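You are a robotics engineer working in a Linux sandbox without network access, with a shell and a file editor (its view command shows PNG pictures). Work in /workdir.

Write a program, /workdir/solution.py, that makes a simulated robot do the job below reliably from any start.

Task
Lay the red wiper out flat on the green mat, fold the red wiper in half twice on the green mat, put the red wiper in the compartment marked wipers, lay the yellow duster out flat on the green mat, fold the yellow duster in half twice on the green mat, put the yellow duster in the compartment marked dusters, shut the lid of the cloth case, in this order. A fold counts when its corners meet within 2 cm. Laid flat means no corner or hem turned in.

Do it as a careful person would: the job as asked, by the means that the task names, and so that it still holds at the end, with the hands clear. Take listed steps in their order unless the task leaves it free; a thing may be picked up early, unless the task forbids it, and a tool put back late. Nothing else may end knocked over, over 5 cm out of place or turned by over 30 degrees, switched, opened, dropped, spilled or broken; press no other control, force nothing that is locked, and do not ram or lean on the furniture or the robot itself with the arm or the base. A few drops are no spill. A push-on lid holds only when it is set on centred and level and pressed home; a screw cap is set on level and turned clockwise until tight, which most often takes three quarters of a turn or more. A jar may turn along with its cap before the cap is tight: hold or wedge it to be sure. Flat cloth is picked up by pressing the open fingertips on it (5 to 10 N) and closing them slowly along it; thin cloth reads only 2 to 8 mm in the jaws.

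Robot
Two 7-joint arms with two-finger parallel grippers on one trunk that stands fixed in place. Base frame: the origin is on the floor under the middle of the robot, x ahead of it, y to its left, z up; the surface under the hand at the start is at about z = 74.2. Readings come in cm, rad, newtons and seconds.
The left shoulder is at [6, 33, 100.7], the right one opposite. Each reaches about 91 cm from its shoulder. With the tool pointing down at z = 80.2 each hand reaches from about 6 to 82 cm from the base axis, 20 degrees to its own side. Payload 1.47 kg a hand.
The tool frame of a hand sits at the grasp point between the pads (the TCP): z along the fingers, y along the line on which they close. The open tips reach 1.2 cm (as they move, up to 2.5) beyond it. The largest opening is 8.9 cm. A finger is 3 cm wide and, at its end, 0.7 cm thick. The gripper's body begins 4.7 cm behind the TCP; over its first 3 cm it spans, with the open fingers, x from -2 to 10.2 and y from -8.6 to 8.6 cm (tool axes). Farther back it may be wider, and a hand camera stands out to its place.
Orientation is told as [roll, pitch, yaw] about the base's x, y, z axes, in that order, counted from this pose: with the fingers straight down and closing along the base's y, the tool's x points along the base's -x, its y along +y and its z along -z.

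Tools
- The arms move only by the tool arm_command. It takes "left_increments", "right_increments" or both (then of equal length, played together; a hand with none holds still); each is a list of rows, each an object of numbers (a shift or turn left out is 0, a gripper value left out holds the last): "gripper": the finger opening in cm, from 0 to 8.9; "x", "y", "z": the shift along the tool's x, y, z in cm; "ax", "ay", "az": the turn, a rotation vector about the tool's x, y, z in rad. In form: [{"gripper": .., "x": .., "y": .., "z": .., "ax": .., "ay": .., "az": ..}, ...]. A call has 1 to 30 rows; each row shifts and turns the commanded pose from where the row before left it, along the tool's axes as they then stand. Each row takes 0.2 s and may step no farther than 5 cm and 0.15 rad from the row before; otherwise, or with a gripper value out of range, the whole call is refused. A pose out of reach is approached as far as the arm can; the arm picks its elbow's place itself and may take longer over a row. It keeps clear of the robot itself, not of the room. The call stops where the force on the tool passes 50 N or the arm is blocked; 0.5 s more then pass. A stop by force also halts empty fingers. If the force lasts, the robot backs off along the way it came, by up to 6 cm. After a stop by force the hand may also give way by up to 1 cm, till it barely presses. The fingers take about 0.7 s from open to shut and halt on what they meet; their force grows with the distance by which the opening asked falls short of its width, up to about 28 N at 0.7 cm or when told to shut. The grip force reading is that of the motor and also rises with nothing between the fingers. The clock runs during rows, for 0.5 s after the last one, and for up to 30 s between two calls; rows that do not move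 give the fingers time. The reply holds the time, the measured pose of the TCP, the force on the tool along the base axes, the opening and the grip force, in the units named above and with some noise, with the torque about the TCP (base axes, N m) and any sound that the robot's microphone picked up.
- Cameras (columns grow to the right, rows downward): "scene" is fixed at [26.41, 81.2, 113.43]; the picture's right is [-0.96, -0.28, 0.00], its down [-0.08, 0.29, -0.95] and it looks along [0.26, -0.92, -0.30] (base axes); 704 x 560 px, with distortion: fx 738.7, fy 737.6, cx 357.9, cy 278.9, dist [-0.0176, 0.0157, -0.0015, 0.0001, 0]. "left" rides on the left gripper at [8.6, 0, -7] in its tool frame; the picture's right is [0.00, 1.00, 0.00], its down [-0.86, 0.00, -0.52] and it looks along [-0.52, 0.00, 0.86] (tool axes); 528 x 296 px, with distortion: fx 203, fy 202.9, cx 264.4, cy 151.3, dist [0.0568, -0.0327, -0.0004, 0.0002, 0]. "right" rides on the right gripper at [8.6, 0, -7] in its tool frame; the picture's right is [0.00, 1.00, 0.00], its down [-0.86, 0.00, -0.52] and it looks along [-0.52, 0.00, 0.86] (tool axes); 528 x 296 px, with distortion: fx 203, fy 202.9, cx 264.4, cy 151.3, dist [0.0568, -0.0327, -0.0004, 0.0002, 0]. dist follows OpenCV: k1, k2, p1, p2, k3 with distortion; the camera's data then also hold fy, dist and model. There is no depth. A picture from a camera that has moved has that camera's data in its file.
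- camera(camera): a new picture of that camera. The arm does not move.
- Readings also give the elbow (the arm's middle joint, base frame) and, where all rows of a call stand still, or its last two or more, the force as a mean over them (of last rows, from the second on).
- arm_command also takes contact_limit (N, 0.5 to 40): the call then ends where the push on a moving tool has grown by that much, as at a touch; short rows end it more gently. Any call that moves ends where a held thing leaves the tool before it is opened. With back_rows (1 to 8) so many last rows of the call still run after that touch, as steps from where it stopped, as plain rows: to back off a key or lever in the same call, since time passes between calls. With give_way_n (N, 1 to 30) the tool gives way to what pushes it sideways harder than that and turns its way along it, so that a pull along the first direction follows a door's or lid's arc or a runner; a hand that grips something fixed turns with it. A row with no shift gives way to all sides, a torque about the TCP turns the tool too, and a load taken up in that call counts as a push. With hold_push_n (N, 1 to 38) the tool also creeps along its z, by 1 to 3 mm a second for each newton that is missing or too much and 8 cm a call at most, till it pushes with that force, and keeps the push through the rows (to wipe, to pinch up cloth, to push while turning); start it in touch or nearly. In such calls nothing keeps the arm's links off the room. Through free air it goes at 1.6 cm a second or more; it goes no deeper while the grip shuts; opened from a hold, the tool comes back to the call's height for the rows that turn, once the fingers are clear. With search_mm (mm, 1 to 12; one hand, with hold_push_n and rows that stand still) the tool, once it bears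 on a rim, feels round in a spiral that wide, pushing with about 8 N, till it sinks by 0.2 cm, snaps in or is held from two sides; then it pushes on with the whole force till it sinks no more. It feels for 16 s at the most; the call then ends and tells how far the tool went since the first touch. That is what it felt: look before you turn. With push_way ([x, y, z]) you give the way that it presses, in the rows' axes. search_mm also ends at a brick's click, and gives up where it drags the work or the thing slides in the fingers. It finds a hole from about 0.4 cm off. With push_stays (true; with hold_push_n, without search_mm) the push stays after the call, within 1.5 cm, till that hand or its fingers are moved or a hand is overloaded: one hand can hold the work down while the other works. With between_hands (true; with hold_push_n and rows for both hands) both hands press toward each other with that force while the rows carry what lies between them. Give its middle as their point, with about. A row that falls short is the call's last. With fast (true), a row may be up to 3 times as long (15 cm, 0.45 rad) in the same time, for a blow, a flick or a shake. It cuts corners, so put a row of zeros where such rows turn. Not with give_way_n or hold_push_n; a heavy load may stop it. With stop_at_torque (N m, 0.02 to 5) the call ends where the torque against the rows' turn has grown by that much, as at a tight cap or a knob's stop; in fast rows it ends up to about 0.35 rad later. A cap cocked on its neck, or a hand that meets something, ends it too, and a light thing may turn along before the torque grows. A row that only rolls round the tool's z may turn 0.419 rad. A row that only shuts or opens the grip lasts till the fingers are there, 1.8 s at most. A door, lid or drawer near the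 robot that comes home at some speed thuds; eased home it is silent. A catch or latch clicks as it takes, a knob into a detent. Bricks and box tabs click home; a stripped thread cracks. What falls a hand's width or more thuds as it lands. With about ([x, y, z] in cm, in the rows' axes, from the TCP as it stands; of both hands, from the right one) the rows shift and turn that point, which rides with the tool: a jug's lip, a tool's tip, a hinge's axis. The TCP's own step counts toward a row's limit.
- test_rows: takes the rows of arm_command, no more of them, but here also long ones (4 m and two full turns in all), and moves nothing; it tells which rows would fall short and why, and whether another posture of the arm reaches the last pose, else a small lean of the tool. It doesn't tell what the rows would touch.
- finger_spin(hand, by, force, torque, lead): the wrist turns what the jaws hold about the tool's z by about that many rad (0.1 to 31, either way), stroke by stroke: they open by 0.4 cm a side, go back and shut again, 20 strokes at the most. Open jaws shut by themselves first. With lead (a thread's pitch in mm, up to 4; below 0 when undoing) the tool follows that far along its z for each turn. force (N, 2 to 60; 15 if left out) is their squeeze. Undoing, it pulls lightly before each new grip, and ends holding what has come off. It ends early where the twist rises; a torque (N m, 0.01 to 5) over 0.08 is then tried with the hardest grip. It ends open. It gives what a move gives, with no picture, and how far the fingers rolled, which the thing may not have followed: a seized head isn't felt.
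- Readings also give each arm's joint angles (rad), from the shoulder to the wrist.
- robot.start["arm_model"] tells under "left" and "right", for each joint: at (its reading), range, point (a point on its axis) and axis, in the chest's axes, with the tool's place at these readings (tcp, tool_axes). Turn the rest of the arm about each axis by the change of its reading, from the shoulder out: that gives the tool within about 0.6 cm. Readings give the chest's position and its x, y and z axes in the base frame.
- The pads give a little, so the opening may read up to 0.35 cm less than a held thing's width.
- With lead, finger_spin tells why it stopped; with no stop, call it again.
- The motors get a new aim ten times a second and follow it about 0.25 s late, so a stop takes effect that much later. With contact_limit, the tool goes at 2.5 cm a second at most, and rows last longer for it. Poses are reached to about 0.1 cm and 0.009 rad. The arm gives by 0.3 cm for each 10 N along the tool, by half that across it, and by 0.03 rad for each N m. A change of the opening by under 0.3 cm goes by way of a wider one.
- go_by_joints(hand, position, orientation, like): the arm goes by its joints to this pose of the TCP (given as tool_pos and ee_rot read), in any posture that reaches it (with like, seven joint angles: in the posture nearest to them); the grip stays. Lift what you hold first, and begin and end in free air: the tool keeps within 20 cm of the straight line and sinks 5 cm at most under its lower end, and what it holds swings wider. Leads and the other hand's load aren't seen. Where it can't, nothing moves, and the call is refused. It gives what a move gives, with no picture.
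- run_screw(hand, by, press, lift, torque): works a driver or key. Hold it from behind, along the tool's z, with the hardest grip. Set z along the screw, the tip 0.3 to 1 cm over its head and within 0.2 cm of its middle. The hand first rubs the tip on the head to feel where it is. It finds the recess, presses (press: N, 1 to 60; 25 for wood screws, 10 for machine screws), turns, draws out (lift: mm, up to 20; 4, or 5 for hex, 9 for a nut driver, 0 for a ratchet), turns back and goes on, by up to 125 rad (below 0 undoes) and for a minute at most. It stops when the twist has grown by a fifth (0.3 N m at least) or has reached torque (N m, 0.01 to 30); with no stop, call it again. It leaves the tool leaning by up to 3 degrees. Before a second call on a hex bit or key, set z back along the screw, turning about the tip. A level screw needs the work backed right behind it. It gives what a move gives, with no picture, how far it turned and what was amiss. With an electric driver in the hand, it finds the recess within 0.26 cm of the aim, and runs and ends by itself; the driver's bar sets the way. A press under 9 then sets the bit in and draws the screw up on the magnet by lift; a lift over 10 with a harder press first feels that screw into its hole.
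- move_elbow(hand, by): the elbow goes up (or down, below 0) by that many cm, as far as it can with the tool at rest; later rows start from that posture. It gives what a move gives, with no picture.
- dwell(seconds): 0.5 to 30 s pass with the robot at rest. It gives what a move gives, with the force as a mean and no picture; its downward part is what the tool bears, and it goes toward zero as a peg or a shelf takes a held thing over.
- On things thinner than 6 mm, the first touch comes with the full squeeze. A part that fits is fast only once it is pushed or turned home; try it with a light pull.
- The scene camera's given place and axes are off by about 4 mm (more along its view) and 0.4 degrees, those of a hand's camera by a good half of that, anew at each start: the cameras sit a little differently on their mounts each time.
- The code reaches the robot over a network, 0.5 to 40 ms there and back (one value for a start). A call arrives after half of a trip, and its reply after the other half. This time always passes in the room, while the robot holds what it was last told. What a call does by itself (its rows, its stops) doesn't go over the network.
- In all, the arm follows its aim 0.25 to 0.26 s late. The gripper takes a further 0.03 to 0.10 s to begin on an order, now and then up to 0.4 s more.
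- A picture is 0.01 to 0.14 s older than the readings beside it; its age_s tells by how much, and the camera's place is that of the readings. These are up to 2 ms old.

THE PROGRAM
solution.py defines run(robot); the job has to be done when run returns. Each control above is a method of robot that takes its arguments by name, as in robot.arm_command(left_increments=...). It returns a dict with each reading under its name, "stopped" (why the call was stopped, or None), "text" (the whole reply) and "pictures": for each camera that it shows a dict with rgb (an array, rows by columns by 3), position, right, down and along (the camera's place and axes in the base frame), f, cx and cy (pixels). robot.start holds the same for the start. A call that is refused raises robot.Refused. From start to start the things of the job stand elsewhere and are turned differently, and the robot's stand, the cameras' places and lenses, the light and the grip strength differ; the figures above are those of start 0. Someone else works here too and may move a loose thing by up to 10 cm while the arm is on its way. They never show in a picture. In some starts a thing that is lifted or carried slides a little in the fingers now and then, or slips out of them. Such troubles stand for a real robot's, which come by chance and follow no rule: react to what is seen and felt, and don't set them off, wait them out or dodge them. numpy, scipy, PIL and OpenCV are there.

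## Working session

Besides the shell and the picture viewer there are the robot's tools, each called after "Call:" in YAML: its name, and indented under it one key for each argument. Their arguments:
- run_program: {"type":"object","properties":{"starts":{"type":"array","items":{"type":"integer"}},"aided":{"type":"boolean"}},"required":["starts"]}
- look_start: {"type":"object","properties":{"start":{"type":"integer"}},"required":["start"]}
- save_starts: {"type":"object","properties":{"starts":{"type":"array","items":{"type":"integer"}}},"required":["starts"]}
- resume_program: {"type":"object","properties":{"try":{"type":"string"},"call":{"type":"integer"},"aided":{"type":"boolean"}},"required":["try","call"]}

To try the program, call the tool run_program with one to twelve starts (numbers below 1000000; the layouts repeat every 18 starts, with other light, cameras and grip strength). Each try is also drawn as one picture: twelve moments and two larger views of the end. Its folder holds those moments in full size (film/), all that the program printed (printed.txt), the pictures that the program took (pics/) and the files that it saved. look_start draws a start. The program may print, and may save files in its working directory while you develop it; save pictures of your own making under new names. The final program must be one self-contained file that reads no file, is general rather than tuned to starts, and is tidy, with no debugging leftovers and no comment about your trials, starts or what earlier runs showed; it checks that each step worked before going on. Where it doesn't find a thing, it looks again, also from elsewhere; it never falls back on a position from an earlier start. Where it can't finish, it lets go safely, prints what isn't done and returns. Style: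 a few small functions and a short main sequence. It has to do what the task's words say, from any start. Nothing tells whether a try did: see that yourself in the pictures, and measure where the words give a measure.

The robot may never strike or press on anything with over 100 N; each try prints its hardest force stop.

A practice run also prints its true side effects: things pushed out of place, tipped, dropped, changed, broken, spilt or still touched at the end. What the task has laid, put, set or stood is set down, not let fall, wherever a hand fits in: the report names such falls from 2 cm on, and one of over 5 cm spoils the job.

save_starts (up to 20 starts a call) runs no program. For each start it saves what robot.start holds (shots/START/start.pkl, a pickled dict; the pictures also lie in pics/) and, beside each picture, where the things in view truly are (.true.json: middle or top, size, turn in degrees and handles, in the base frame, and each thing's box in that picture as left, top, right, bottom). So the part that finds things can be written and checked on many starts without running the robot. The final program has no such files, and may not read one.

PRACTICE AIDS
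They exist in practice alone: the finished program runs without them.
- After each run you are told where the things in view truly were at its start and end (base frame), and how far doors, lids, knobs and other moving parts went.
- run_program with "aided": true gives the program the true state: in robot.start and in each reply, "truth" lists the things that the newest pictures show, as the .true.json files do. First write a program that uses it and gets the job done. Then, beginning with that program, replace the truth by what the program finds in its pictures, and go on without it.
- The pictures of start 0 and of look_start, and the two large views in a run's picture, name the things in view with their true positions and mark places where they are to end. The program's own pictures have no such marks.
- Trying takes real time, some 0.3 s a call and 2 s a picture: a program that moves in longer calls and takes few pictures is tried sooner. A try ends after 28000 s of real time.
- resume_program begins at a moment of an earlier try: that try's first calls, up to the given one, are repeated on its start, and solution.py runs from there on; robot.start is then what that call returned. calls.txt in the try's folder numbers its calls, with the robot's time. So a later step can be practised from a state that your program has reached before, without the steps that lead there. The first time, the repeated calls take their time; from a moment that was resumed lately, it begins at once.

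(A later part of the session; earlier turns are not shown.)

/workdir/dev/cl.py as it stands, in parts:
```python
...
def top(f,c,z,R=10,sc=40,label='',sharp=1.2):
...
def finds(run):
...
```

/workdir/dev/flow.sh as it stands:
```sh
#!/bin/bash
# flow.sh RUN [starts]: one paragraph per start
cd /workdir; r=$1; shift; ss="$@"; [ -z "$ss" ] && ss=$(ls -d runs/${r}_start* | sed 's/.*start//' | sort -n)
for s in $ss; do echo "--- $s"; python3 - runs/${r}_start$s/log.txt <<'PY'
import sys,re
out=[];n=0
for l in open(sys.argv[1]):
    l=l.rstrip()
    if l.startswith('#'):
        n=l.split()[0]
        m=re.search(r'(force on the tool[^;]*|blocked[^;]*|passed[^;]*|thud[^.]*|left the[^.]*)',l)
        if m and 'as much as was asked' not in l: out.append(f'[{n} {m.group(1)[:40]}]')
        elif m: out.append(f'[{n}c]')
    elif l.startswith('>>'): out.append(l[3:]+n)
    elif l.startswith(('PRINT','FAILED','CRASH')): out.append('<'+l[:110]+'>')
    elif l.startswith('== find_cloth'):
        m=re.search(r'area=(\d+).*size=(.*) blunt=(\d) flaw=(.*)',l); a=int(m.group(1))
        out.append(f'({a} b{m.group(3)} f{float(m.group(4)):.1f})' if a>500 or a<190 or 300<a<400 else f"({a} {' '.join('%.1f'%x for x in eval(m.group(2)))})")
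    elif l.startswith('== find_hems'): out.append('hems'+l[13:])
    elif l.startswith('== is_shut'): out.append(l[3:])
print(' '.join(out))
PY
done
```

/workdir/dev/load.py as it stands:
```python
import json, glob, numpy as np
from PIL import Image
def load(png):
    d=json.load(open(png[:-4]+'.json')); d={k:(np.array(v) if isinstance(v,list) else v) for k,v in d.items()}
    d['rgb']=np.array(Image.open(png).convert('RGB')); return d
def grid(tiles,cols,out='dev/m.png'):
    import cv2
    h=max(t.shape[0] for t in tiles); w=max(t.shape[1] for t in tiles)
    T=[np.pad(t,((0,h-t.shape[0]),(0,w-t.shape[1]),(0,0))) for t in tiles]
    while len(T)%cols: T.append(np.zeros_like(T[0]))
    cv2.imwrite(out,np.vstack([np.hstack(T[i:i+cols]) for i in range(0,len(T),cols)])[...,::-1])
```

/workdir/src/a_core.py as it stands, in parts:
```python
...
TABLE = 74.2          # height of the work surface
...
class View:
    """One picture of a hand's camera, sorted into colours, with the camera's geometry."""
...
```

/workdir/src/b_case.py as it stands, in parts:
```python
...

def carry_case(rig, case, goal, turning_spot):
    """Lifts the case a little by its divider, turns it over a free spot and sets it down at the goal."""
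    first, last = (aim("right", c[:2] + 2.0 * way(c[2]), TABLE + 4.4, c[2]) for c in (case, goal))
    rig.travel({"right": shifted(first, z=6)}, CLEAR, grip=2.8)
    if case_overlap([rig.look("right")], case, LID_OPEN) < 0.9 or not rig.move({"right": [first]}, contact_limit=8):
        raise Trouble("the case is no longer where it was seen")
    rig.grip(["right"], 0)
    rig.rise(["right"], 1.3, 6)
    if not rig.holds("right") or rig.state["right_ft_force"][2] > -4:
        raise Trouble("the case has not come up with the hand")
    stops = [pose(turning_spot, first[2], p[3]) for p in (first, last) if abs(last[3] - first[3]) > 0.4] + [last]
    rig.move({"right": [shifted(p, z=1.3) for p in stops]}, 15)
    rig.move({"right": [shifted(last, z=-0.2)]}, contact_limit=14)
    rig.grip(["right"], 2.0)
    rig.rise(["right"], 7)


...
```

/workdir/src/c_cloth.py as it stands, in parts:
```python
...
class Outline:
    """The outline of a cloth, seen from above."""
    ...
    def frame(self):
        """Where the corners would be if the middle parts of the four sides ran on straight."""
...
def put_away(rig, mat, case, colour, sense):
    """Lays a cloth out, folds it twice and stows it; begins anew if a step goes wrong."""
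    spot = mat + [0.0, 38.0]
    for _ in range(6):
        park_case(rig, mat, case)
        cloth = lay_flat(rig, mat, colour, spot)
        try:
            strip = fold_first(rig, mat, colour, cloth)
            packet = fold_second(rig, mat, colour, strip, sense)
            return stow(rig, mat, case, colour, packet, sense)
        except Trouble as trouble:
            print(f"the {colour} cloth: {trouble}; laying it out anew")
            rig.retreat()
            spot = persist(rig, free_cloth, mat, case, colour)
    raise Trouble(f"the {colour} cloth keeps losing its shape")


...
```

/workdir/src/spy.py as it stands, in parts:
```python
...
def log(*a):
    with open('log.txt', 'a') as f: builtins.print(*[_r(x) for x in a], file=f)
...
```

Call:
run_program:
  starts: [1,3,4,5,6,8,9,10,12,13,16,17]
  aided: true

```text
start 1: the program ran to its end; ended at 696 s after 301 calls; force stops 0; side effects: none; picture: runs/024_start1/film.png
truly, at the start (base frame, cm): red wiper middle [43.1, 23.7, 76.0]; green mat top [53.8, -9.0, 74.2], turned -90.0 degrees; compartment marked wipers top [41.0, -49.5, 74.5], turned -8.0 degrees; yellow duster middle [67.2, 27.4, 75.8]; compartment marked dusters top [43.6, -30.7, 74.6], turned -8.0 degrees; cloth case lid middle [55.7, -42.0, 88.8], turned to 110.0 degrees (shut 0.0, open 110.0); cloth case middle [42.3, -40.1, 76.4], turned -8.0 degrees
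truly, at the end (base frame, cm): red wiper middle [43.1, 23.7, 76.0]; green mat top [53.8, -9.0, 74.2], turned -90.0 degrees; compartment marked wipers top [39.5, -49.3, 74.5], turned -8.0 degrees; yellow duster middle [42.3, -29.9, 75.3]; compartment marked dusters top [42.1, -30.5, 74.6], turned -8.0 degrees; cloth case lid middle [40.1, -39.8, 78.8], turned to -0.0 degrees (shut 0.0, open 110.0); cloth case middle [40.8, -39.9, 76.4], turned -8.0 degrees
truly, parts that move: cloth case lid turns from 0 (shut) to 110 (open) degrees: 110 at the start, -0 to 110 on the way, -0 at the end

start 3: the program ran to its end; ended at 709 s after 302 calls; force stops 0; side effects: none; picture: runs/024_start3/film.png
truly, at the start (base frame, cm): red wiper middle [33.7, 24.1, 76.1]; green mat top [43.8, -14.0, 74.2], turned -90.0 degrees; compartment marked wipers top [40.0, -30.2, 74.6], turned -28.0 degrees; yellow duster middle [56.7, 27.2, 75.5]; compartment marked dusters top [49.0, -13.5, 74.6], turned -28.0 degrees; cloth case lid middle [56.4, -28.3, 88.9], turned to 110.0 degrees (shut 0.0, open 110.0); cloth case middle [44.5, -21.9, 76.4], turned -28.0 degrees
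truly, at the end (base frame, cm): red wiper middle [33.7, 24.1, 76.1]; green mat top [43.8, -14.0, 74.2], turned -90.0 degrees; compartment marked wipers top [38.7, -30.6, 74.7], turned -28.0 degrees; yellow duster middle [48.5, -6.7, 74.6]; compartment marked dusters top [47.6, -13.8, 74.9], turned -28.0 degrees; cloth case lid middle [42.6, -21.9, 79.1], turned to -0.0 degrees (shut 0.0, open 110.0)
truly, parts that move: cloth case lid turns from 0 (shut) to 110 (open) degrees: 110 at the start, -0 to 110 on the way, -0 at the end

start 4: the program ran to its end; ended at 716 s after 310 calls; force stops 0; side effects: none; picture: runs/024_start4/film.png
truly, at the start (base frame, cm): red wiper middle [41.8, 29.9, 76.0]; green mat top [53.8, -9.0, 74.2], turned -90.0 degrees; compartment marked wipers top [63.1, -26.8, 74.6], turned -155.0 degrees; yellow duster middle [64.9, 25.8, 76.0]; compartment marked dusters top [71.1, -44.0, 74.5], turned -155.0 degrees; cloth case lid middle [54.9, -41.2, 88.8], turned to 110.0 degrees (shut 0.0, open 110.0); cloth case middle [67.1, -35.4, 76.4], turned -155.0 degrees
truly, at the end (base frame, cm): red wiper middle [53.8, -5.5, 74.6]; green mat top [53.8, -9.0, 74.2], turned -90.0 degrees; compartment marked wipers top [62.2, -26.7, 74.7], turned -155.0 degrees; yellow duster middle [64.9, 25.8, 76.0]; compartment marked dusters top [70.1, -44.0, 74.5], turned -155.0 degrees; cloth case lid middle [66.7, -35.1, 78.9], turned to -0.0 degrees (shut 0.0, open 110.0); cloth case middle [66.1, -35.4, 76.5], turned -155.0 degrees
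truly, parts that move: cloth case lid turns from 0 (shut) to 110 (open) degrees: 110 at the start, -0 to 110 on the way, -0 at the end

start 5: the program ran to its end; ended at 422 s after 178 calls; force stops 0; side effects: none; picture: runs/024_start5/film.png
truly, at the start (base frame, cm): red wiper middle [47.2, 27.3, 76.3]; green mat top [58.8, -14.0, 74.2], turned -90.0 degrees; compartment marked wipers top [69.3, -29.0, 74.6], turned 20.0 degrees; yellow duster middle [69.1, 23.6, 75.7]; compartment marked dusters top [62.7, -11.2, 74.6], turned 20.0 degrees; cloth case middle [66.0, -20.1, 76.4], turned 20.0 degrees; cloth case lid middle [78.7, -15.4, 88.9], turned to 110.0 degrees (shut 0.0, open 110.0)
truly, at the end (base frame, cm): red wiper middle [47.2, 27.3, 76.3]; green mat top [58.8, -14.0, 74.2], turned -90.0 degrees; compartment marked wipers top [67.0, -29.6, 74.6], turned 20.0 degrees; yellow duster middle [60.1, -10.4, 75.4]; compartment marked dusters top [60.5, -11.8, 74.6], turned 20.0 degrees
truly, parts that move: cloth case lid turns from 0 (shut) to 110 (open) degrees: 110 at the start, -0 to 110 on the way, -0 at the end

start 6: the program ran to its end; ended at 704 s after 302 calls; force stops 0; side effects: none; picture: runs/024_start6/film.png
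truly, at the start (base frame, cm): red wiper middle [48.2, 25.9, 75.8]; green mat top [58.8, -14.0, 74.2], turned -90.0 degrees; compartment marked wipers top [73.9, -12.7, 74.6], turned 144.0 degrees; yellow duster middle [69.2, 18.3, 75.8]; cloth case lid middle [57.4, -12.4, 88.9], turned to 110.0 degrees (shut 0.0, open 110.0)
truly, at the end (base frame, cm): red wiper middle [56.4, -7.0, 74.8]; green mat top [58.8, -14.0, 74.2], turned -90.0 degrees; compartment marked wipers top [72.7, -12.8, 74.9], turned 144.0 degrees; yellow duster middle [69.1, 18.6, 75.8]; compartment marked dusters top [61.5, -28.1, 74.7], turned 144.0 degrees
truly, parts that move: cloth case lid turns from 0 (shut) to 110 (open) degrees: 110 at the start, -0 to 110 on the way, -0 at the end

start 8: the program ran to its end; ended at 433 s after 187 calls; force stops 0; side effects: none; picture: runs/024_start8/film.png
truly, at the start (base frame, cm): red wiper middle [35.8, 27.7, 75.9]; green mat top [48.8, -9.0, 74.2], turned -90.0 degrees; compartment marked wipers top [46.6, -35.9, 74.6], turned 5.0 degrees; yellow duster middle [60.5, 26.7, 76.1]; compartment marked dusters top [45.0, -16.9, 74.6], turned 5.0 degrees; cloth case lid middle [59.3, -25.2, 88.9], turned to 110.0 degrees (shut 0.0, open 110.0); cloth case middle [45.8, -26.4, 76.4], turned 5.0 degrees
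truly, at the end (base frame, cm): red wiper middle [45.6, -36.4, 75.1]; green mat top [48.8, -9.0, 74.2], turned -90.0 degrees; compartment marked wipers top [45.3, -36.1, 74.6], turned 5.0 degrees; yellow duster middle [60.5, 26.7, 76.1]; compartment marked dusters top [43.7, -17.1, 74.6], turned 5.0 degrees; cloth case lid middle [43.8, -26.7, 78.9], turned to -0.0 degrees (shut 0.0, open 110.0); cloth case middle [44.5, -26.6, 76.4], turned 5.0 degrees
truly, parts that move: cloth case lid turns from 0 (shut) to 110 (open) degrees: 110 at the start, -0 to 110 on the way, -0 at the end

start 9: the program ran to its end; ended at 766 s after 350 calls; force stops 0; side effects: none; picture: runs/024_start9/film.png
truly, at the start (base frame, cm): red wiper middle [45.4, 18.0, 75.9]; green mat top [58.8, -14.0, 74.2], turned -90.0 degrees; compartment marked wipers top [72.1, -13.6, 74.6], turned -167.0 degrees; yellow duster middle [67.2, 21.4, 75.8]; compartment marked dusters top [76.5, -32.0, 74.6], turned -167.0 degrees; cloth case lid middle [61.1, -25.9, 88.9], turned to 110.0 degrees (shut 0.0, open 110.0); cloth case middle [74.3, -22.8, 76.4], turned -167.0 degrees
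truly, at the end (base frame, cm): red wiper middle [45.4, 18.0, 75.9]; green mat top [58.8, -14.0, 74.2], turned -90.0 degrees; compartment marked wipers top [60.4, -35.1, 74.6], turned -166.0 degrees; yellow duster middle [65.3, -53.3, 75.0]; compartment marked dusters top [65.0, -53.5, 74.5], turned -166.0 degrees; cloth case middle [62.7, -44.3, 76.4], turned -166.0 degrees; cloth case lid middle [49.6, -47.7, 88.8], turned to 110.0 degrees (shut 0.0, open 110.0); mailer leaflet middle [66.9, -44.0, 52.3], turned -90.0 degrees
truly, parts that move: cloth case lid turns from 0 (shut) to 110 (open) degrees: 110 at the start, 108.1 to 110 on the way, 110 at the end
^^^^^^^^^^^^^^^^^^^^^^^^^^^^^^^^^^^^^^^^^^^^
  File "solution.py", line 253, in command
    raise Trouble(f"a move was stopped ({self.state['stopped']})")
<run_path>.Trouble: a move was stopped (stopped in row 8 (right hand): the held thing left the tool; the commanded pose is now the measured one)

start 10: the program ran to its end; ended at 816 s after 354 calls; force stops 0; side effects: none; picture: runs/024_start10/film.png
truly, at the start (base frame, cm): red wiper middle [41.6, 31.8, 75.6]; green mat top [53.7, -4.0, 74.2], turned -90.0 degrees; compartment marked wipers top [54.9, -18.3, 74.6], turned 29.0 degrees; yellow duster middle [63.4, 32.0, 75.8]; compartment marked dusters top [45.7, -1.7, 74.6], turned 29.0 degrees; cloth case lid middle [62.2, -3.5, 88.9], turned to 110.0 degrees (shut 0.0, open 110.0); cloth case middle [50.3, -10.0, 76.4], turned 29.0 degrees
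truly, at the end (base frame, cm): red wiper middle [48.7, -0.7, 74.4]; green mat top [53.7, -4.0, 74.2], turned -90.0 degrees; compartment marked wipers top [53.7, -18.8, 74.7], turned 29.0 degrees; yellow duster middle [63.4, 32.0, 75.8]; compartment marked dusters top [44.5, -2.2, 74.9], turned 29.0 degrees
truly, parts that move: cloth case lid turns from 0 (shut) to 110 (open) degrees: 110 at the start, -0 to 110 on the way, -0 at the end
ine 1151, in g
    out = f(*a, **k)
  File "solution.py", line 544, in shut_lid
    case[:] = find_case(rig, case)
              ~~~~~~~~~^^^^^^^^^^^
  File "solution.py", line 478, in find_case
    raise Trouble("the open case is not to be seen")
<run_path>.Trouble: the open case is not to be seen

start 12: the program ran to its end; ended at 736 s after 321 calls; force stops 0; side effects: none; picture: runs/024_start12/film.png
truly, at the start (base frame, cm): red wiper middle [35.9, 27.3, 76.0]; green mat top [48.8, -4.0, 74.2], turned -90.0 degrees; compartment marked wipers top [63.5, -21.3, 74.6], turned 172.0 degrees; yellow duster middle [61.7, 36.9, 75.8]; cloth case lid middle [48.8, -29.0, 88.8], turned to 110.0 degrees (shut 0.0, open 110.0); cloth case middle [62.2, -30.7, 76.4], turned 172.0 degrees
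truly, at the end (base frame, cm): red wiper middle [54.0, -1.9, 74.5]; green mat top [48.8, -4.0, 74.2], turned -90.0 degrees; compartment marked wipers top [61.9, -21.5, 74.7], turned 172.0 degrees; yellow duster middle [61.7, 36.9, 75.8]; compartment marked dusters top [59.4, -40.4, 74.5], turned 172.0 degrees; cloth case lid middle [61.3, -31.1, 78.9], turned to -0.0 degrees (shut 0.0, open 110.0); cloth case middle [60.6, -31.0, 76.4], turned 172.0 degrees
truly, parts that move: cloth case lid turns from 0 (shut) to 110 (open) degrees: 110 at the start, -0 to 110 on the way, -0 at the end

start 13: the program ran to its end; ended at 474 s after 205 calls; force stops 0; side effects: none; picture: runs/024_start13/film.png
truly, at the start (base frame, cm): red wiper middle [46.0, 31.0, 76.0]; green mat top [58.8, -4.0, 74.2], turned -90.0 degrees; compartment marked wipers top [62.7, -48.6, 74.5], turned 7.0 degrees; yellow duster middle [68.6, 36.2, 75.8]; compartment marked dusters top [60.4, -29.7, 74.6], turned 7.0 degrees; cloth case lid middle [75.0, -37.6, 88.8], turned to 110.0 degrees (shut 0.0, open 110.0); cloth case middle [61.5, -39.2, 76.4], turned 7.0 degrees
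truly, at the end (base frame, cm): red wiper middle [46.0, 31.0, 76.0]; green mat top [58.8, -4.0, 74.2], turned -90.0 degrees; compartment marked wipers top [61.1, -48.5, 74.5], turned 3.0 degrees; yellow duster middle [60.4, -29.5, 75.3]; compartment marked dusters top [60.0, -29.5, 74.6], turned 3.0 degrees; cloth case lid middle [59.8, -39.0, 78.8], turned to -0.0 degrees (shut 0.0, open 110.0); cloth case middle [60.5, -39.0, 76.4], turned 3.0 degrees
truly, parts that move: cloth case lid turns from 0 (shut) to 110 (open) degrees: 110 at the start, -0 to 110 on the way, -0 at the end

start 16: the program ran to its end; ended at 408 s after 176 calls; force stops 0; side effects: none; picture: runs/024_start16/film.png
truly, at the start (base frame, cm): red wiper middle [47.6, 23.5, 76.1]; green mat top [58.8, -14.0, 74.2], turned -90.0 degrees; compartment marked wipers top [50.8, -24.0, 74.6], turned -70.0 degrees; yellow duster middle [70.6, 24.9, 75.9]; compartment marked dusters top [68.7, -17.6, 74.6], turned -70.0 degrees; cloth case lid middle [64.2, -33.5, 88.9], turned to 110.0 degrees (shut 0.0, open 110.0); cloth case middle [59.7, -20.8, 76.4], turned -70.0 degrees
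truly, at the end (base frame, cm): red wiper middle [49.9, -25.6, 75.2]; green mat top [58.8, -14.0, 74.2], turned -90.0 degrees; compartment marked wipers top [50.2, -25.4, 74.6], turned -71.0 degrees; yellow duster middle [70.6, 24.9, 75.9]; compartment marked dusters top [68.2, -19.2, 74.6], turned -71.0 degrees; cloth case lid middle [59.0, -21.6, 78.9], turned to -0.0 degrees (shut 0.0, open 110.0)
truly, parts that move: cloth case lid turns from 0 (shut) to 110 (open) degrees: 110 at the start, -0 to 110 on the way, -0 at the end

start 17: the program ran to its end; ended at 700 s after 296 calls; force stops 0; side effects: none; picture: runs/024_start17/film.png
truly, at the start (base frame, cm): red wiper middle [45.5, 27.3, 75.8]; green mat top [58.8, -14.0, 74.2], turned -90.0 degrees; compartment marked wipers top [56.1, -24.9, 74.6], turned -133.0 degrees; yellow duster middle [71.5, 21.8, 75.9]; compartment marked dusters top [69.9, -37.9, 74.6], turned -133.0 degrees; cloth case lid middle [53.7, -41.2, 88.9], turned to 110.0 degrees (shut 0.0, open 110.0); cloth case middle [63.0, -31.4, 76.4], turned -133.0 degrees
truly, at the end (base frame, cm): red wiper middle [45.5, 27.3, 75.8]; green mat top [58.8, -14.0, 74.2], turned -90.0 degrees; compartment marked wipers top [54.6, -24.8, 74.7], turned -133.0 degrees; yellow duster middle [50.6, -7.7, 75.0]; compartment marked dusters top [68.5, -37.7, 74.6], turned -133.0 degrees; cloth case lid middle [62.0, -30.8, 78.9], turned to -0.0 degrees (shut 0.0, open 110.0); cloth case middle [61.6, -31.3, 76.5], turned -133.0 degrees
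truly, parts that move: cloth case lid turns from 0 (shut) to 110 (open) degrees: 110 at the start, -0 to 110 on the way, -0 at the end
```

```bash
cd /workdir; dev/flow.sh 024 | sed 's/carry_case/cc/g; s/calibrate#[0-9]* put_away#[0-9]* //; s/laying it out anew//; s/the yellow cloth: //; s/the red cloth: //; s/PRINT //g'
```

```text
--- 1
cc#9 lay_flat#30 (289 14.0 14.4 18.2 19.8) open_up#33 lay_out#50 [#52c] (432 12.4 31.1 8.2 15.1) lay_out#64 [#66c] (746 b1 f4.7) unroll#72 (843 b0 f1.2) unroll#82 (834 b0 f1.4) lay_out#96 [#98c] (768 b0 f3.5) unroll#104 (821 b0 f2.3) unroll#112 (803 b1 f3.3) lay_out#126 [#128c] (785 b0 f4.1) unroll#134 (843 b0 f1.4) unroll#142 (821 b0 f2.4) lay_out#156 [#158c] <laying out the left arm fell short; going on> (778 b0 f4.6) lay_out#174 [#176c] (675 b0 f7.5) lay_out#188 [#190c] (801 b0 f2.8) unroll#196 (863 b0 f0.6) fold_first#204 fold_down#210 (444 14.5 15.0 30.2 30.0) fold_second#217 hems[0.05, 0.0] hems[0.65, 1.6] fold_down#237 (231 15.8 16.2 14.6 15.7) stow#244 cc#246 [#253c] (232 15.7 16.3 14.6 15.6) (230 15.0 16.4 14.8 15.1) <STOWED> cc#277 [#285c] shut_lid#291 [#294 thud] is_shut True
--- 3
cc#9 lay_flat#29 (268 10.8 11.2 19.3 19.1) open_up#32 <laying out the left arm fell short; going on> (167 b4 f18.3) open_up#47 <laying out the yellow cloth: the cloth offers no second hold; going on> (255 14.1 15.2 10.2 13.8) open_up#63 lay_out#79 [#81c] (405 23.0 11.8 20.6 21.1) open_up#88 lay_out#104 [#106c] (251 8.2 14.2 10.6 24.8) open_up#112 lay_out#129 [#131c] (557 b1 f12.0) open_up#137 lay_out#153 [#155c] (677 b1 f6.4) lay_out#167 [#169c] (794 b1 f3.5) unroll#175 (860 b1 f0.7) iron#183 (873 b1 f0.5) lay_out#197 [#199c] (794 b1 f2.9) unroll#205 (849 b0 f1.7) unroll#213 (829 b0 f2.0) open_up#221 lay_out#237 [#239c] (465 28.1 32.8 28.1 32.8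) lay_out#252 [#254c] (767 b0 f4.4) unroll#260 (809 b0 f2.6) <FAILED> cc#282 [#289c] shut_lid#294 [#297 thud] is_shut True
--- 4
cc#9 lay_flat#29 (271 12.4 13.7 18.5 22.8) open_up#32 lay_out#49 [#51c] (619 b1 f6.2) lay_out#63 [#65c] (735 b1 f3.7) unroll#71 (799 b1 f3.6) lay_out#85 [#87c] (763 b0 f2.8) unroll#93 (871 b0 f0.4) fold_first#101 fold_down#107 (444 14.9 14.9 30.1 29.9) fold_second#114 hems[-0.0, 0.0] hems[0.1, 2.05] fold_down#134 (237 15.8 16.4 15.0 14.9) stow#141 cc#143 [#150c] (233 15.6 16.2 14.9 14.8) (229 13.6 14.8 19.4 14.7) <the packet's corners do not meet; > (213 12.1 14.9 16.7 15.1) fetch#176 (205 12.0 15.7 11.2 15.8) cc#187 lay_flat#199 (204 14.7 16.4 12.5 14.3) open_up#201 lay_out#217 [#219c] (305 b2 f18.5) open_up#226 lay_out#243 [#245c] (389 b2 f12.6) lay_out#257 [#259c] (769 b1 f4.2) unroll#265 [#270 left the tool; the commanded pose is now] <laying out the red cloth: a move was stopped (stopped in row 3 (left hand): the held thing left the tool> (838 b0 f1.1) <FAILED> cc#289 shut_lid#301 [#304 thud] is_shut True
--- 5
cc#9 lay_flat#30 (269 12.7 13.2 16.1 19.6) open_up#33 lay_out#50 [#52c] (666 b2 f9.8) lay_out#64 [#66c] (796 b0 f2.7) unroll#72 (864 b0 f0.7) fold_first#80 fold_down#86 (448 14.9 14.9 30.1 29.9) fold_second#93 hems[0.1, 0.0] hems[0.4, 1.6] fold_down#113 (228 15.4 16.3 15.0 14.7) stow#120 cc#122 (229 15.4 16.3 15.0 14.8) (210 14.0 14.7 14.3 14.1) <STOWED> cc#153 [#161c] shut_lid#167 [#170 thud] is_shut True
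--- 6
cc#9 lay_flat#30 (261 16.8 9.7 20.2 14.4) open_up#33 lay_out#50 [#52c] (349 b4 f12.7) open_up#58 lay_out#75 [#76 left the tool; the commanded pose is now] <laying out a move was stopped (stopped in row 13 (left hand): the held thing left the too> (149 b3 f20.6) open_up#86 lay_out#102 [#104c] (432 26.9 18.7 22.6 30.5) lay_out#116 [#118c] (598 b1 f9.9) lay_out#132 [#134c] (750 b1 f3.5) unroll#140 [#145 left the tool; the commanded pose is now] <laying out the red cloth: a move was stopped (stopped in row 3 (left hand): the held thing left the tool> (814 b1 f1.8) lay_out#158 [#160c] (743 b0 f3.7) unroll#166 (818 b1 f1.7) iron#174 (824 b1 f1.7) lay_out#188 [#190c] (761 b1 f3.2) unroll#196 (828 b1 f1.6) iron#204 (830 b1 f1.6) lay_out#218 [#220c] (789 b1 f3.6) unroll#228 (803 b1 f2.4) lay_out#242 [#244c] (746 b1 f4.4) unroll#250 (826 b1 f1.6) iron#258 (828 b1 f1.5) <FAILED> cc#280 [#288c] shut_lid#293 [#296 thud] is_shut True
--- 8
cc#9 lay_flat#30 (241 21.1 11.7 12.3 20.5) open_up#35 lay_out#52 [#54c] (419 14.3 34.1 28.3 7.7) lay_out#66 [#68c] (785 b1 f2.6) unroll#74 (852 b1 f0.7) iron#82 (853 b0 f0.7) fold_first#90 fold_down#96 (436 14.7 14.6 29.7 29.9) fold_second#103 hems[-0.0, 0.0] hems[0.32, 1.52] fold_down#123 (232 15.7 16.3 14.7 14.8) stow#130 cc#132 (231 15.5 16.2 14.8 14.8) (230 14.9 15.8 15.1 15.2) <STOWED> cc#162 shut_lid#176 [#179 thud] is_shut True
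--- 9
cc#9 [#15 left the tool; the commanded pose is now] <move_case: a move was stopped (stopped in row 10 (right hand): the held thing left the tool; the command> cc#22 lay_flat#42 (255 7.7 13.7 18.7 22.0) open_up#45 [#59c] lay_out#62 [#64c] (580 b2 f14.7) lay_out#76 [#78c] (645 b0 f11.3) lay_out#90 [#92c] (793 b1 f2.6) unroll#98 (873 b0 f0.4) fold_first#106 fold_down#112 (450 15.2 14.8 30.4 30.3) fold_second#119 hems[0.15, 0.0] hems[0.55, 1.7] fold_down#139 (242 15.4 17.1 14.8 15.1) <the packet's corners do not meet; > (245 15.3 17.4 14.6 15.0) lay_flat#152 (242 15.2 17.2 14.6 15.0) open_up#154 lay_out#170 [#172c] (614 b1 f11.3) lay_out#184 [#186c] (794 b1 f2.5) unroll#192 <laying out the yellow cloth: the left arm fell short; going on> (861 b2 f0.8) lay_out#210 [#212c] (770 b0 f4.2) unroll#218 (866 b0 f0.8) fold_first#226 fold_down#232 (454 15.0 15.0 30.5 30.1) fold_second#239 hems[0.1, 0.0] hems[1.0, 0.0] hems[0.95, 2.2] fold_down#264 (231 15.3 15.7 15.0 14.9) stow#271 cc#273 [#280c] (232 15.2 15.7 15.0 14.9) (234 15.3 16.1 15.2 15.1) <STOWED> cc#304 [#311 blocked] <move_case: a move was stopped (stopped in row 29 (right hand): the arm was blocked; the commanded pose i> cc#322 [#328 left the tool; the commanded pose is now] <move_case: a move was stopped (stopped in row 11 (right hand): the held thing left the tool; the command> cc#333 [#339 left the tool; the commanded pose is now] <move_case: a move was stopped (stopped in row 14 (right hand): the held thing left the tool; the command> cc#344 [#350 left the tool; the commanded pose is now] <CRASH Traceback (most recent call last):>
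--- 10
cc#10 lay_flat#31 (329 b3 f12.8) open_up#34 <laying out the cloth offers no second hold; going on> (337 b3 f5.6) open_up#52 <laying out the red cloth: the cloth offers no second hold; going on> (337 b3 f7.7) open_up#68 lay_out#84 [#86c] (214 9.6 7.4 17.7 22.7) open_up#93 <laying out the red cloth: the cloth offers no second hold; going on> (274 19.8 17.4 16.4 10.8) open_up#111 lay_out#128 [#130c] (398 b2 f27.4) open_up#137 lay_out#153 [#155c] (605 b1 f9.4) lay_out#167 [#169c] (768 b0 f3.2) unroll#175 (829 b0 f1.2) unroll#183 (825 b0 f1.4) lay_out#197 [#199c] (725 b0 f4.9) unroll#205 (816 b1 f2.2) unroll#213 (799 b1 f2.6) lay_out#227 [#229c] (758 b1 f4.1) unroll#235 (828 b1 f1.2) unroll#245 (831 b0 f1.1) lay_out#259 [#261c] (751 b0 f4.2) unroll#267 (826 b0 f1.9) unroll#275 (806 b0 f2.6) <FAILED> cc#296 [#303c] shut_lid#309 [#312 thud] is_shut False <shut_lid: the open case is not to be seen; trying again> shut_lid#333 is_shut False <CRASH Traceback (most recent call last):>
--- 12
cc#9 lay_flat#29 (227 15.0 12.9 17.4 20.1) open_up#32 lay_out#49 [#51c] (389 b3 f26.4) lay_out#63 [#65c] (620 b1 f6.2) lay_out#77 [#79c] (714 b0 f4.6) unroll#85 (762 b1 f4.4) lay_out#99 [#101c] (726 b0 f3.8) unroll#107 [#112 left the tool; the commanded pose is now] <laying out a move was stopped (stopped in row 3 (left hand): the held thing left the tool> (771 b1 f4.0) lay_out#126 [#128c] (730 b0 f3.1) unroll#134 [#139 left the tool; the commanded pose is now] <laying out the red cloth: a move was stopped (stopped in row 3 (left hand): the held thing left the tool> (806 b0 f3.4) lay_out#151 [#153c] (750 b1 f6.4) unroll#159 (848 b0 f1.7) unroll#169 (843 b0 f1.7) lay_out#183 [#185c] (767 b1 f3.1) unroll#191 [#196 left the tool; the commanded pose is now] <laying out the red cloth: a move was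 stopped (stopped in row 3 (left hand): the held thing left the tool> (834 b0 f1.3) lay_out#208 [#210c] (797 b0 f2.6) unroll#216 (837 b0 f1.6) unroll#224 (820 b0 f2.0) lay_out#238 [#240c] (768 b1 f4.8) unroll#246 [#251 left the tool; the commanded pose is now] <laying out the red cloth: a move was stopped (stopped in row 3 (left hand): the held thing left the tool> (836 b0 f1.9) lay_out#263 [#265c] (791 b0 f2.7) unroll#271 (843 b0 f1.6) unroll#279 (825 b0 f1.9) <FAILED> cc#300 shut_lid#312 [#315 thud] is_shut True
--- 13
cc#9 lay_flat#30 (266 12.0 12.5 18.0 20.9) open_up#33 lay_out#50 [#52c] (645 b2 f9.8) lay_out#64 [#66c] (761 b1 f5.3) unroll#72 (854 b1 f2.0) iron#80 (856 b1 f2.0) lay_out#94 [#96c] (800 b0 f2.9) unroll#102 (880 b0 f0.5) fold_first#110 fold_down#116 (453 15.1 15.1 30.3 30.3) fold_second#123 hems[0.05, 0.0] hems[0.4, 1.75] fold_down#143 (238 15.7 15.8 15.3 14.9) stow#150 cc#152 [#159c] (236 15.6 15.7 15.1 14.9) (223 14.5 15.0 14.9 15.3) <STOWED> cc#183 shut_lid#197 [#200 thud] is_shut True
--- 16
cc#9 lay_flat#29 (236 8.8 13.9 21.0 22.4) open_up#32 lay_out#49 [#51c] (562 b3 f13.6) lay_out#63 [#65c] (778 b2 f3.7) unroll#71 [#76 left the tool; the commanded pose is now] <laying out a move was stopped (stopped in row 3 (right hand): the held thing left the too> (855 b0 f0.8) fold_first#82 fold_down#88 (438 14.7 14.8 30.0 29.9) fold_second#95 hems[-0.1, 0.0] hems[-0.15, 2.35] fold_down#115 (236 15.5 16.3 15.3 15.3) stow#122 cc#124 [#131c] (234 15.3 16.1 15.2 15.2) (234 15.0 16.1 15.4 15.2) <STOWED> cc#154 [#162c] shut_lid#167 [#170 thud] is_shut True
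--- 17
cc#9 lay_flat#29 (270 14.5 12.7 14.2 18.4) open_up#32 lay_out#49 [#51c] (556 b2 f14.3) lay_out#63 [#65c] (803 b0 f2.5) unroll#71 (875 b1 f0.8) iron#79 (877 b0 f0.7) fold_first#87 fold_down#93 (453 15.0 15.0 30.2 30.1) fold_second#100 hems[0.05, 0.0] hems[0.45, 1.55] fold_down#120 (230 15.6 16.0 14.3 15.1) stow#127 cc#129 (229 15.4 16.0 14.3 15.1) <the left arm fell short; > [#153c] (183 b2 f42.6) fetch#162 [#164c] (175 b2 f19.9) cc#173 lay_flat#186 (170 b2 f20.3) open_up#188 <laying out the yellow cloth: the cloth offers no second hold; going on> (203 15.7 17.5 9.3 13.8) open_up#205 <laying out the yellow cloth: the cloth offers no second hold; going on> (307 b4 f9.6) open_up#222 lay_out#239 [#241c] (469 21.6 28.1 32.6 22.2) lay_out#254 [#256c] (697 b0 f3.8) <FAILED> cc#276 shut_lid#288 is_shut True
```

```bash
cd /workdir
cat dev/cl.py; python3 dev/cl.py 6 21 6 024_1:2~13 024_12:3~14
```

```text
# cl.py COLS R SC spec...   spec = run_start:sel  sel = comma list of indices into find_cloth results, or step name (first find_cloth(s) after step), 'all'
import sys,re
sys.path.insert(0,'/workdir/dev'); exec(open('/workdir/dev/load.py').read()); exec(open('/workdir/src/a_core.py').read())
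def top(f,c,z,R=10,sc=40,label='',sharp=1.2):
    v=View(load(f)); s=np.arange(R,-R,-1/sc)
    P=np.dstack([c[0]+s[:,None]+0*s[None],c[1]+s[None]+0*s[:,None],np.full((len(s),len(s)),z)])
    im=np.dstack([v.sample(v.camera['rgb'][...,i],P) for i in range(3)])
    g=im.mean(-1,keepdims=True); im=im+sharp*(g-cv2.GaussianBlur(g,(0,0),sc*.4)[...,None])
    im=np.uint8(np.clip(im,0,255)).copy()
    for k in range(0,int(2*R),2): cv2.line(im,(int(k*sc),0),(int(k*sc),6),(255,255,255));cv2.line(im,(0,int(k*sc)),(6,int(k*sc)),(255,255,255))
    cv2.putText(im,label,(10,22),0,.5,(255,255,255))
    return im
def finds(run):
    out=[];step=''
    for l in open(f'/workdir/runs/{run}/log.txt'):
        m=re.match(r'#(\d+) pic (\S+)',l)
        if m: n,pic=m.groups()
        if l.startswith('>>'): step=l.split()[1]
        if l.startswith('== find_cloth'):
            m=re.search(r'mid=\[(.*?), (.*?)\].*flaw=(.*)',l); out.append((step,n,f'/workdir/runs/{run}/{pic}',(float(m.group(1)),float(m.group(2))),m.group(3)))
    return out
if __name__=='__main__':
    cols,R,sc=int(sys.argv[1]),float(sys.argv[2]),float(sys.argv[3]); tiles=[]
    for spec in sys.argv[4:]:
        run,sel=spec.split(':'); run=run.replace('_','_start'); F=finds(run)
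        for k in sel.split(','):
            L=F if k=='all' else [F[int(k)]] if re.match(r'-?\d+$',k) else F[slice(*[int(x) if x else None for x in k.split('~')])] if '~' in k else [f for f in F if f[0]==k]
            for step,n,pic,c,flaw in L: tiles.append(top(pic,c,TABLE+(0.6 if R<13 else .3),R,sc,f'{run} #{n} {step} {flaw}'))
    grid(tiles,cols,'/workdir/dev/m.png')
```

View /workdir/dev/m.png

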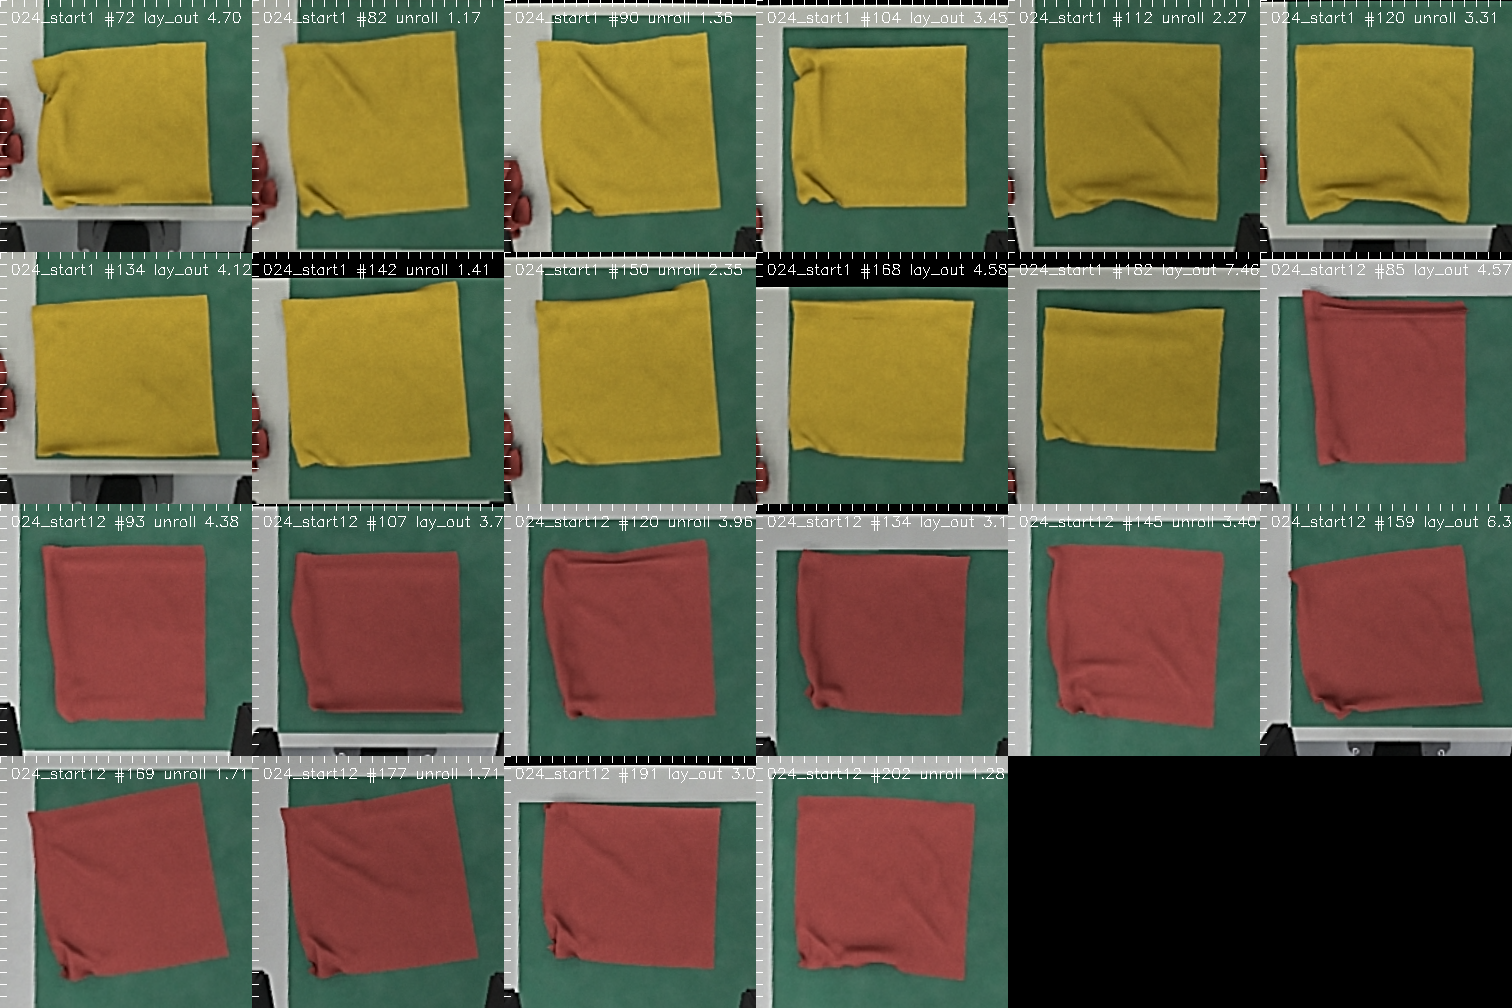

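```bash
cd /workdir; cat dev/corners.py | head -30; python3 - <<'E'
import sys
sys.argv=['x']
__name__='x'
exec(open('/workdir/dev/cl.py').read())
exec(open('/workdir/src/b_case.py').read());exec(open('/workdir/src/c_cloth.py').read())
tiles=[]
for run,col,idx in (('024_start1','yellow',range(2,14)),('024_start12','red',range(5,17))):
    F=finds(run)
    for i in idx:
        step,n,pic,c,flaw=F[i]
        o=Outline(View(load(pic)),col,TABLE+.3); fr=o.frame(); p=fr[np.argmax(fr@[-1,1])]
        tiles.append(top(pic,p+[3.5,-3.5],TABLE+.3,6,21,f'{run[4:]} #{n} {step}'))
grid(tiles,6,'/workdir/dev/m.png')
E
```

```text
# corners.py spec... : zoom on the four corners of find_cloth pictures
import sys; A=sys.argv[1:]
exec(open('/workdir/dev/cl.py').read().split("if __name__")[0]); exec(open('/workdir/src/b_case.py').read()); exec(open('/workdir/src/c_cloth.py').read())
tiles=[]
for spec in A:
    run,sel=spec.split(':'); run=run.replace('_','_start'); F=finds(run)
    for k in sel.split(','):
        step,n,pic,c,flaw=[f for f in F if f[1]==k][0]
        v=View(load(pic)); o=min((Outline(v,col,TABLE+.3) for col in ('red','yellow')),key=lambda o: np.linalg.norm(o.middle-c) if o.found else 1e9)
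        for p in o.ends(np.array([1.,0])).reshape(-1,2): tiles.append(top(pic,p+2*unit(c-p),TABLE+.3,4.5,24,f'{run[4:]} #{n} {np.linalg.norm(o.edge-p,axis=1).min():.2f}',.5))
grid(tiles,8,'/workdir/dev/m.png')
```

View /workdir/dev/m.png

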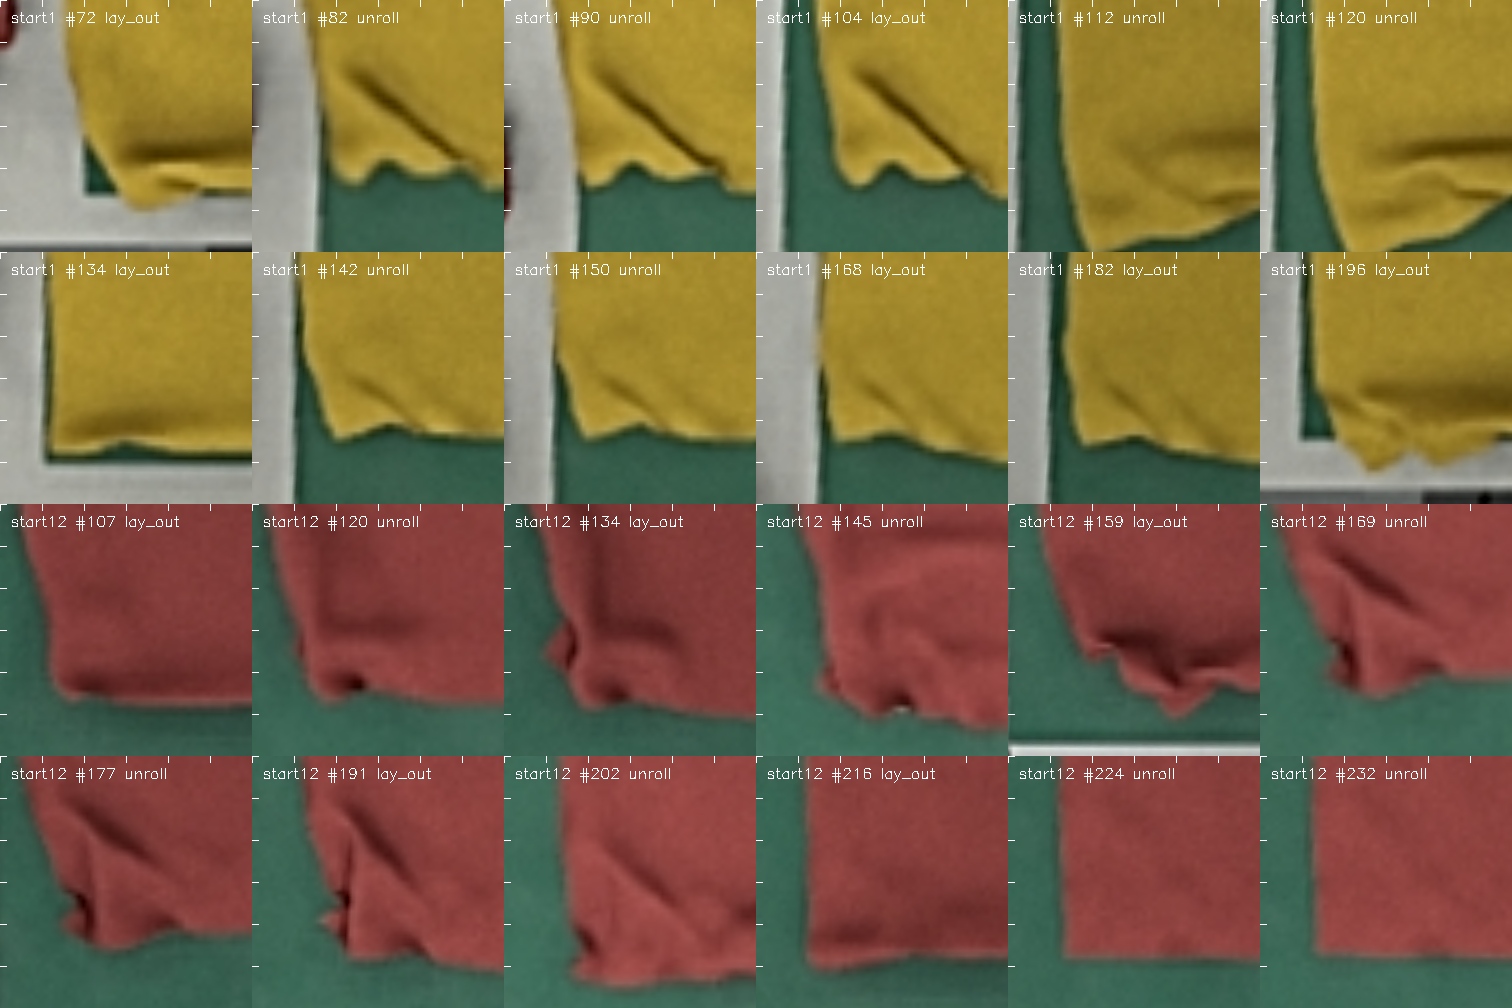

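```bash
cd /workdir; python3 dev/cl.py 6 19 6.6 024_10:7~18 024_12:15~23 024_6:5~10
```

```text
(no output)
```

View /workdir/dev/m.png

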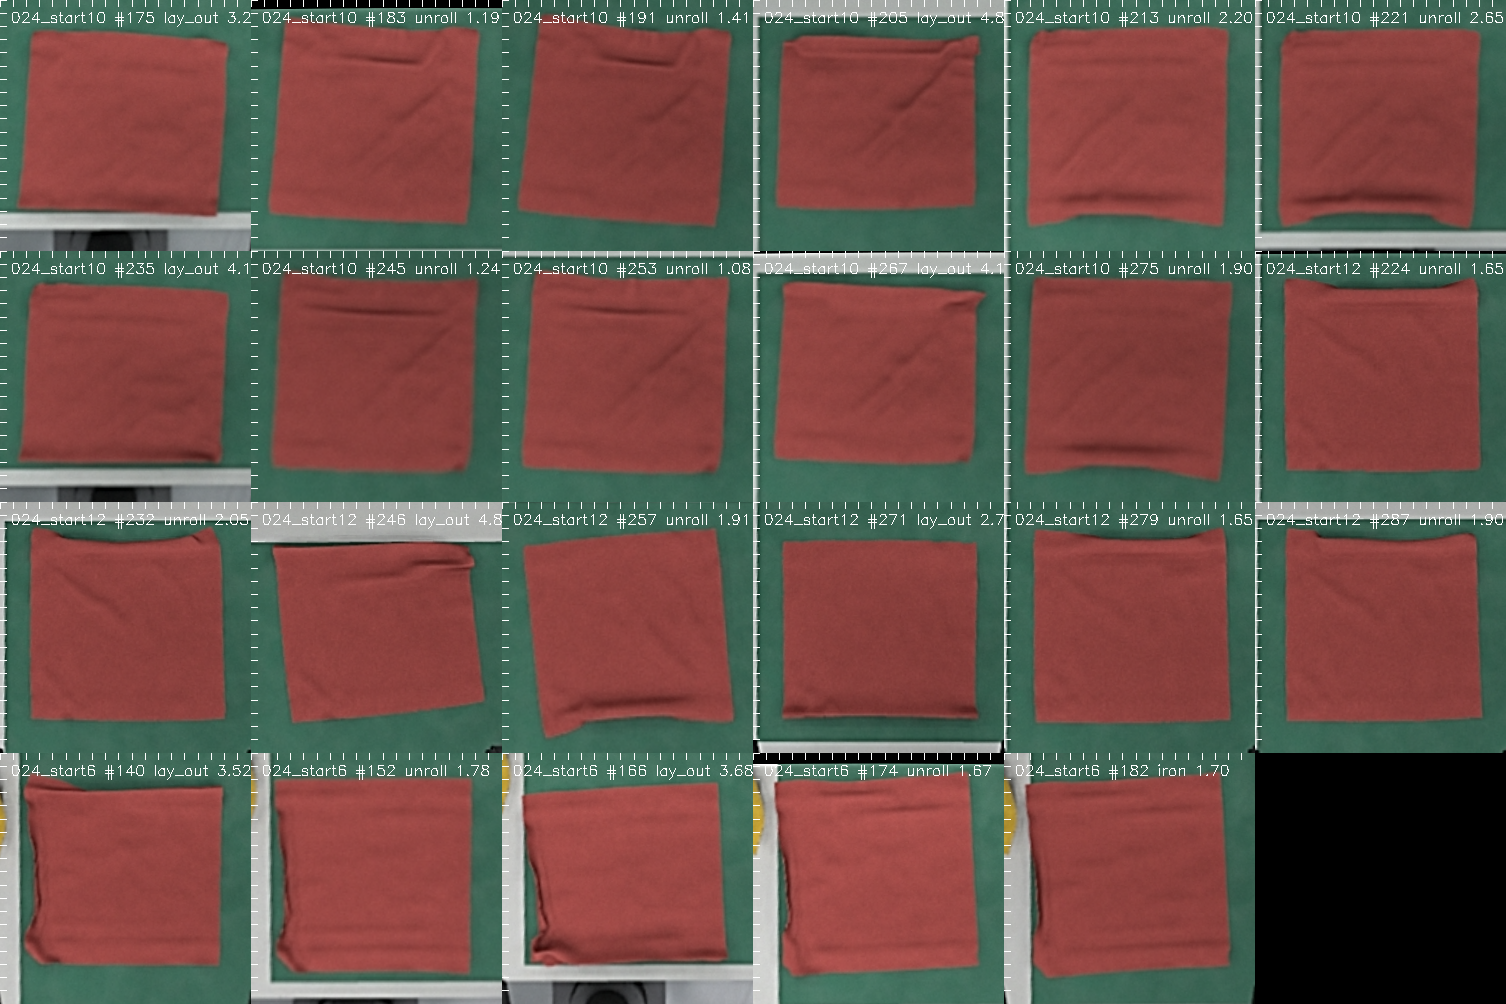

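```bash
cd /workdir; cat > dev/seq.py <<'E'
# seq.py COLS R SC run_start:from:to ... top views of ALL pictures in a call range, centred on the cloth
import sys; A=sys.argv[1:]
exec(open('/workdir/dev/cl.py').read().split("if __name__")[0]); exec(open('/workdir/src/b_case.py').read()); exec(open('/workdir/src/c_cloth.py').read())
cols,R,sc=int(A[0]),float(A[1]),float(A[2]); tiles=[]
for spec in A[3:]:
    run,a,b=spec.split(':'); run=run.replace('_','_start'); step=''
    for l in open(f'/workdir/runs/{run}/log.txt'):
        if l.startswith('>>'): step=l.split()[1]
        m=re.match(r'#(\d+) pic (\S+) \[(.*?), (.*?),',l)
        if m and int(a)<=int(m.group(1))<=int(b):
            pic=f'/workdir/runs/{run}/{m.group(2)}'; v=View(load(pic)); c=np.array([float(m.group(3))+4,float(m.group(4))])
            o=min((Outline(v,col,TABLE+.3) for col in ('red','yellow')),key=lambda o: np.linalg.norm(o.middle-c) if o.found else 1e9)
            tiles.append(top(pic,o.middle if o.found else c,TABLE+.3,R,sc,f'{run[9:]} #{m.group(1)} {step} {o.area:.0f}'))
grid(tiles,cols,'/workdir/dev/m.png')
E
python3 dev/seq.py 7 24 4.5 024_10:32:167 024_3:30:167
```

```text
(no output)
```

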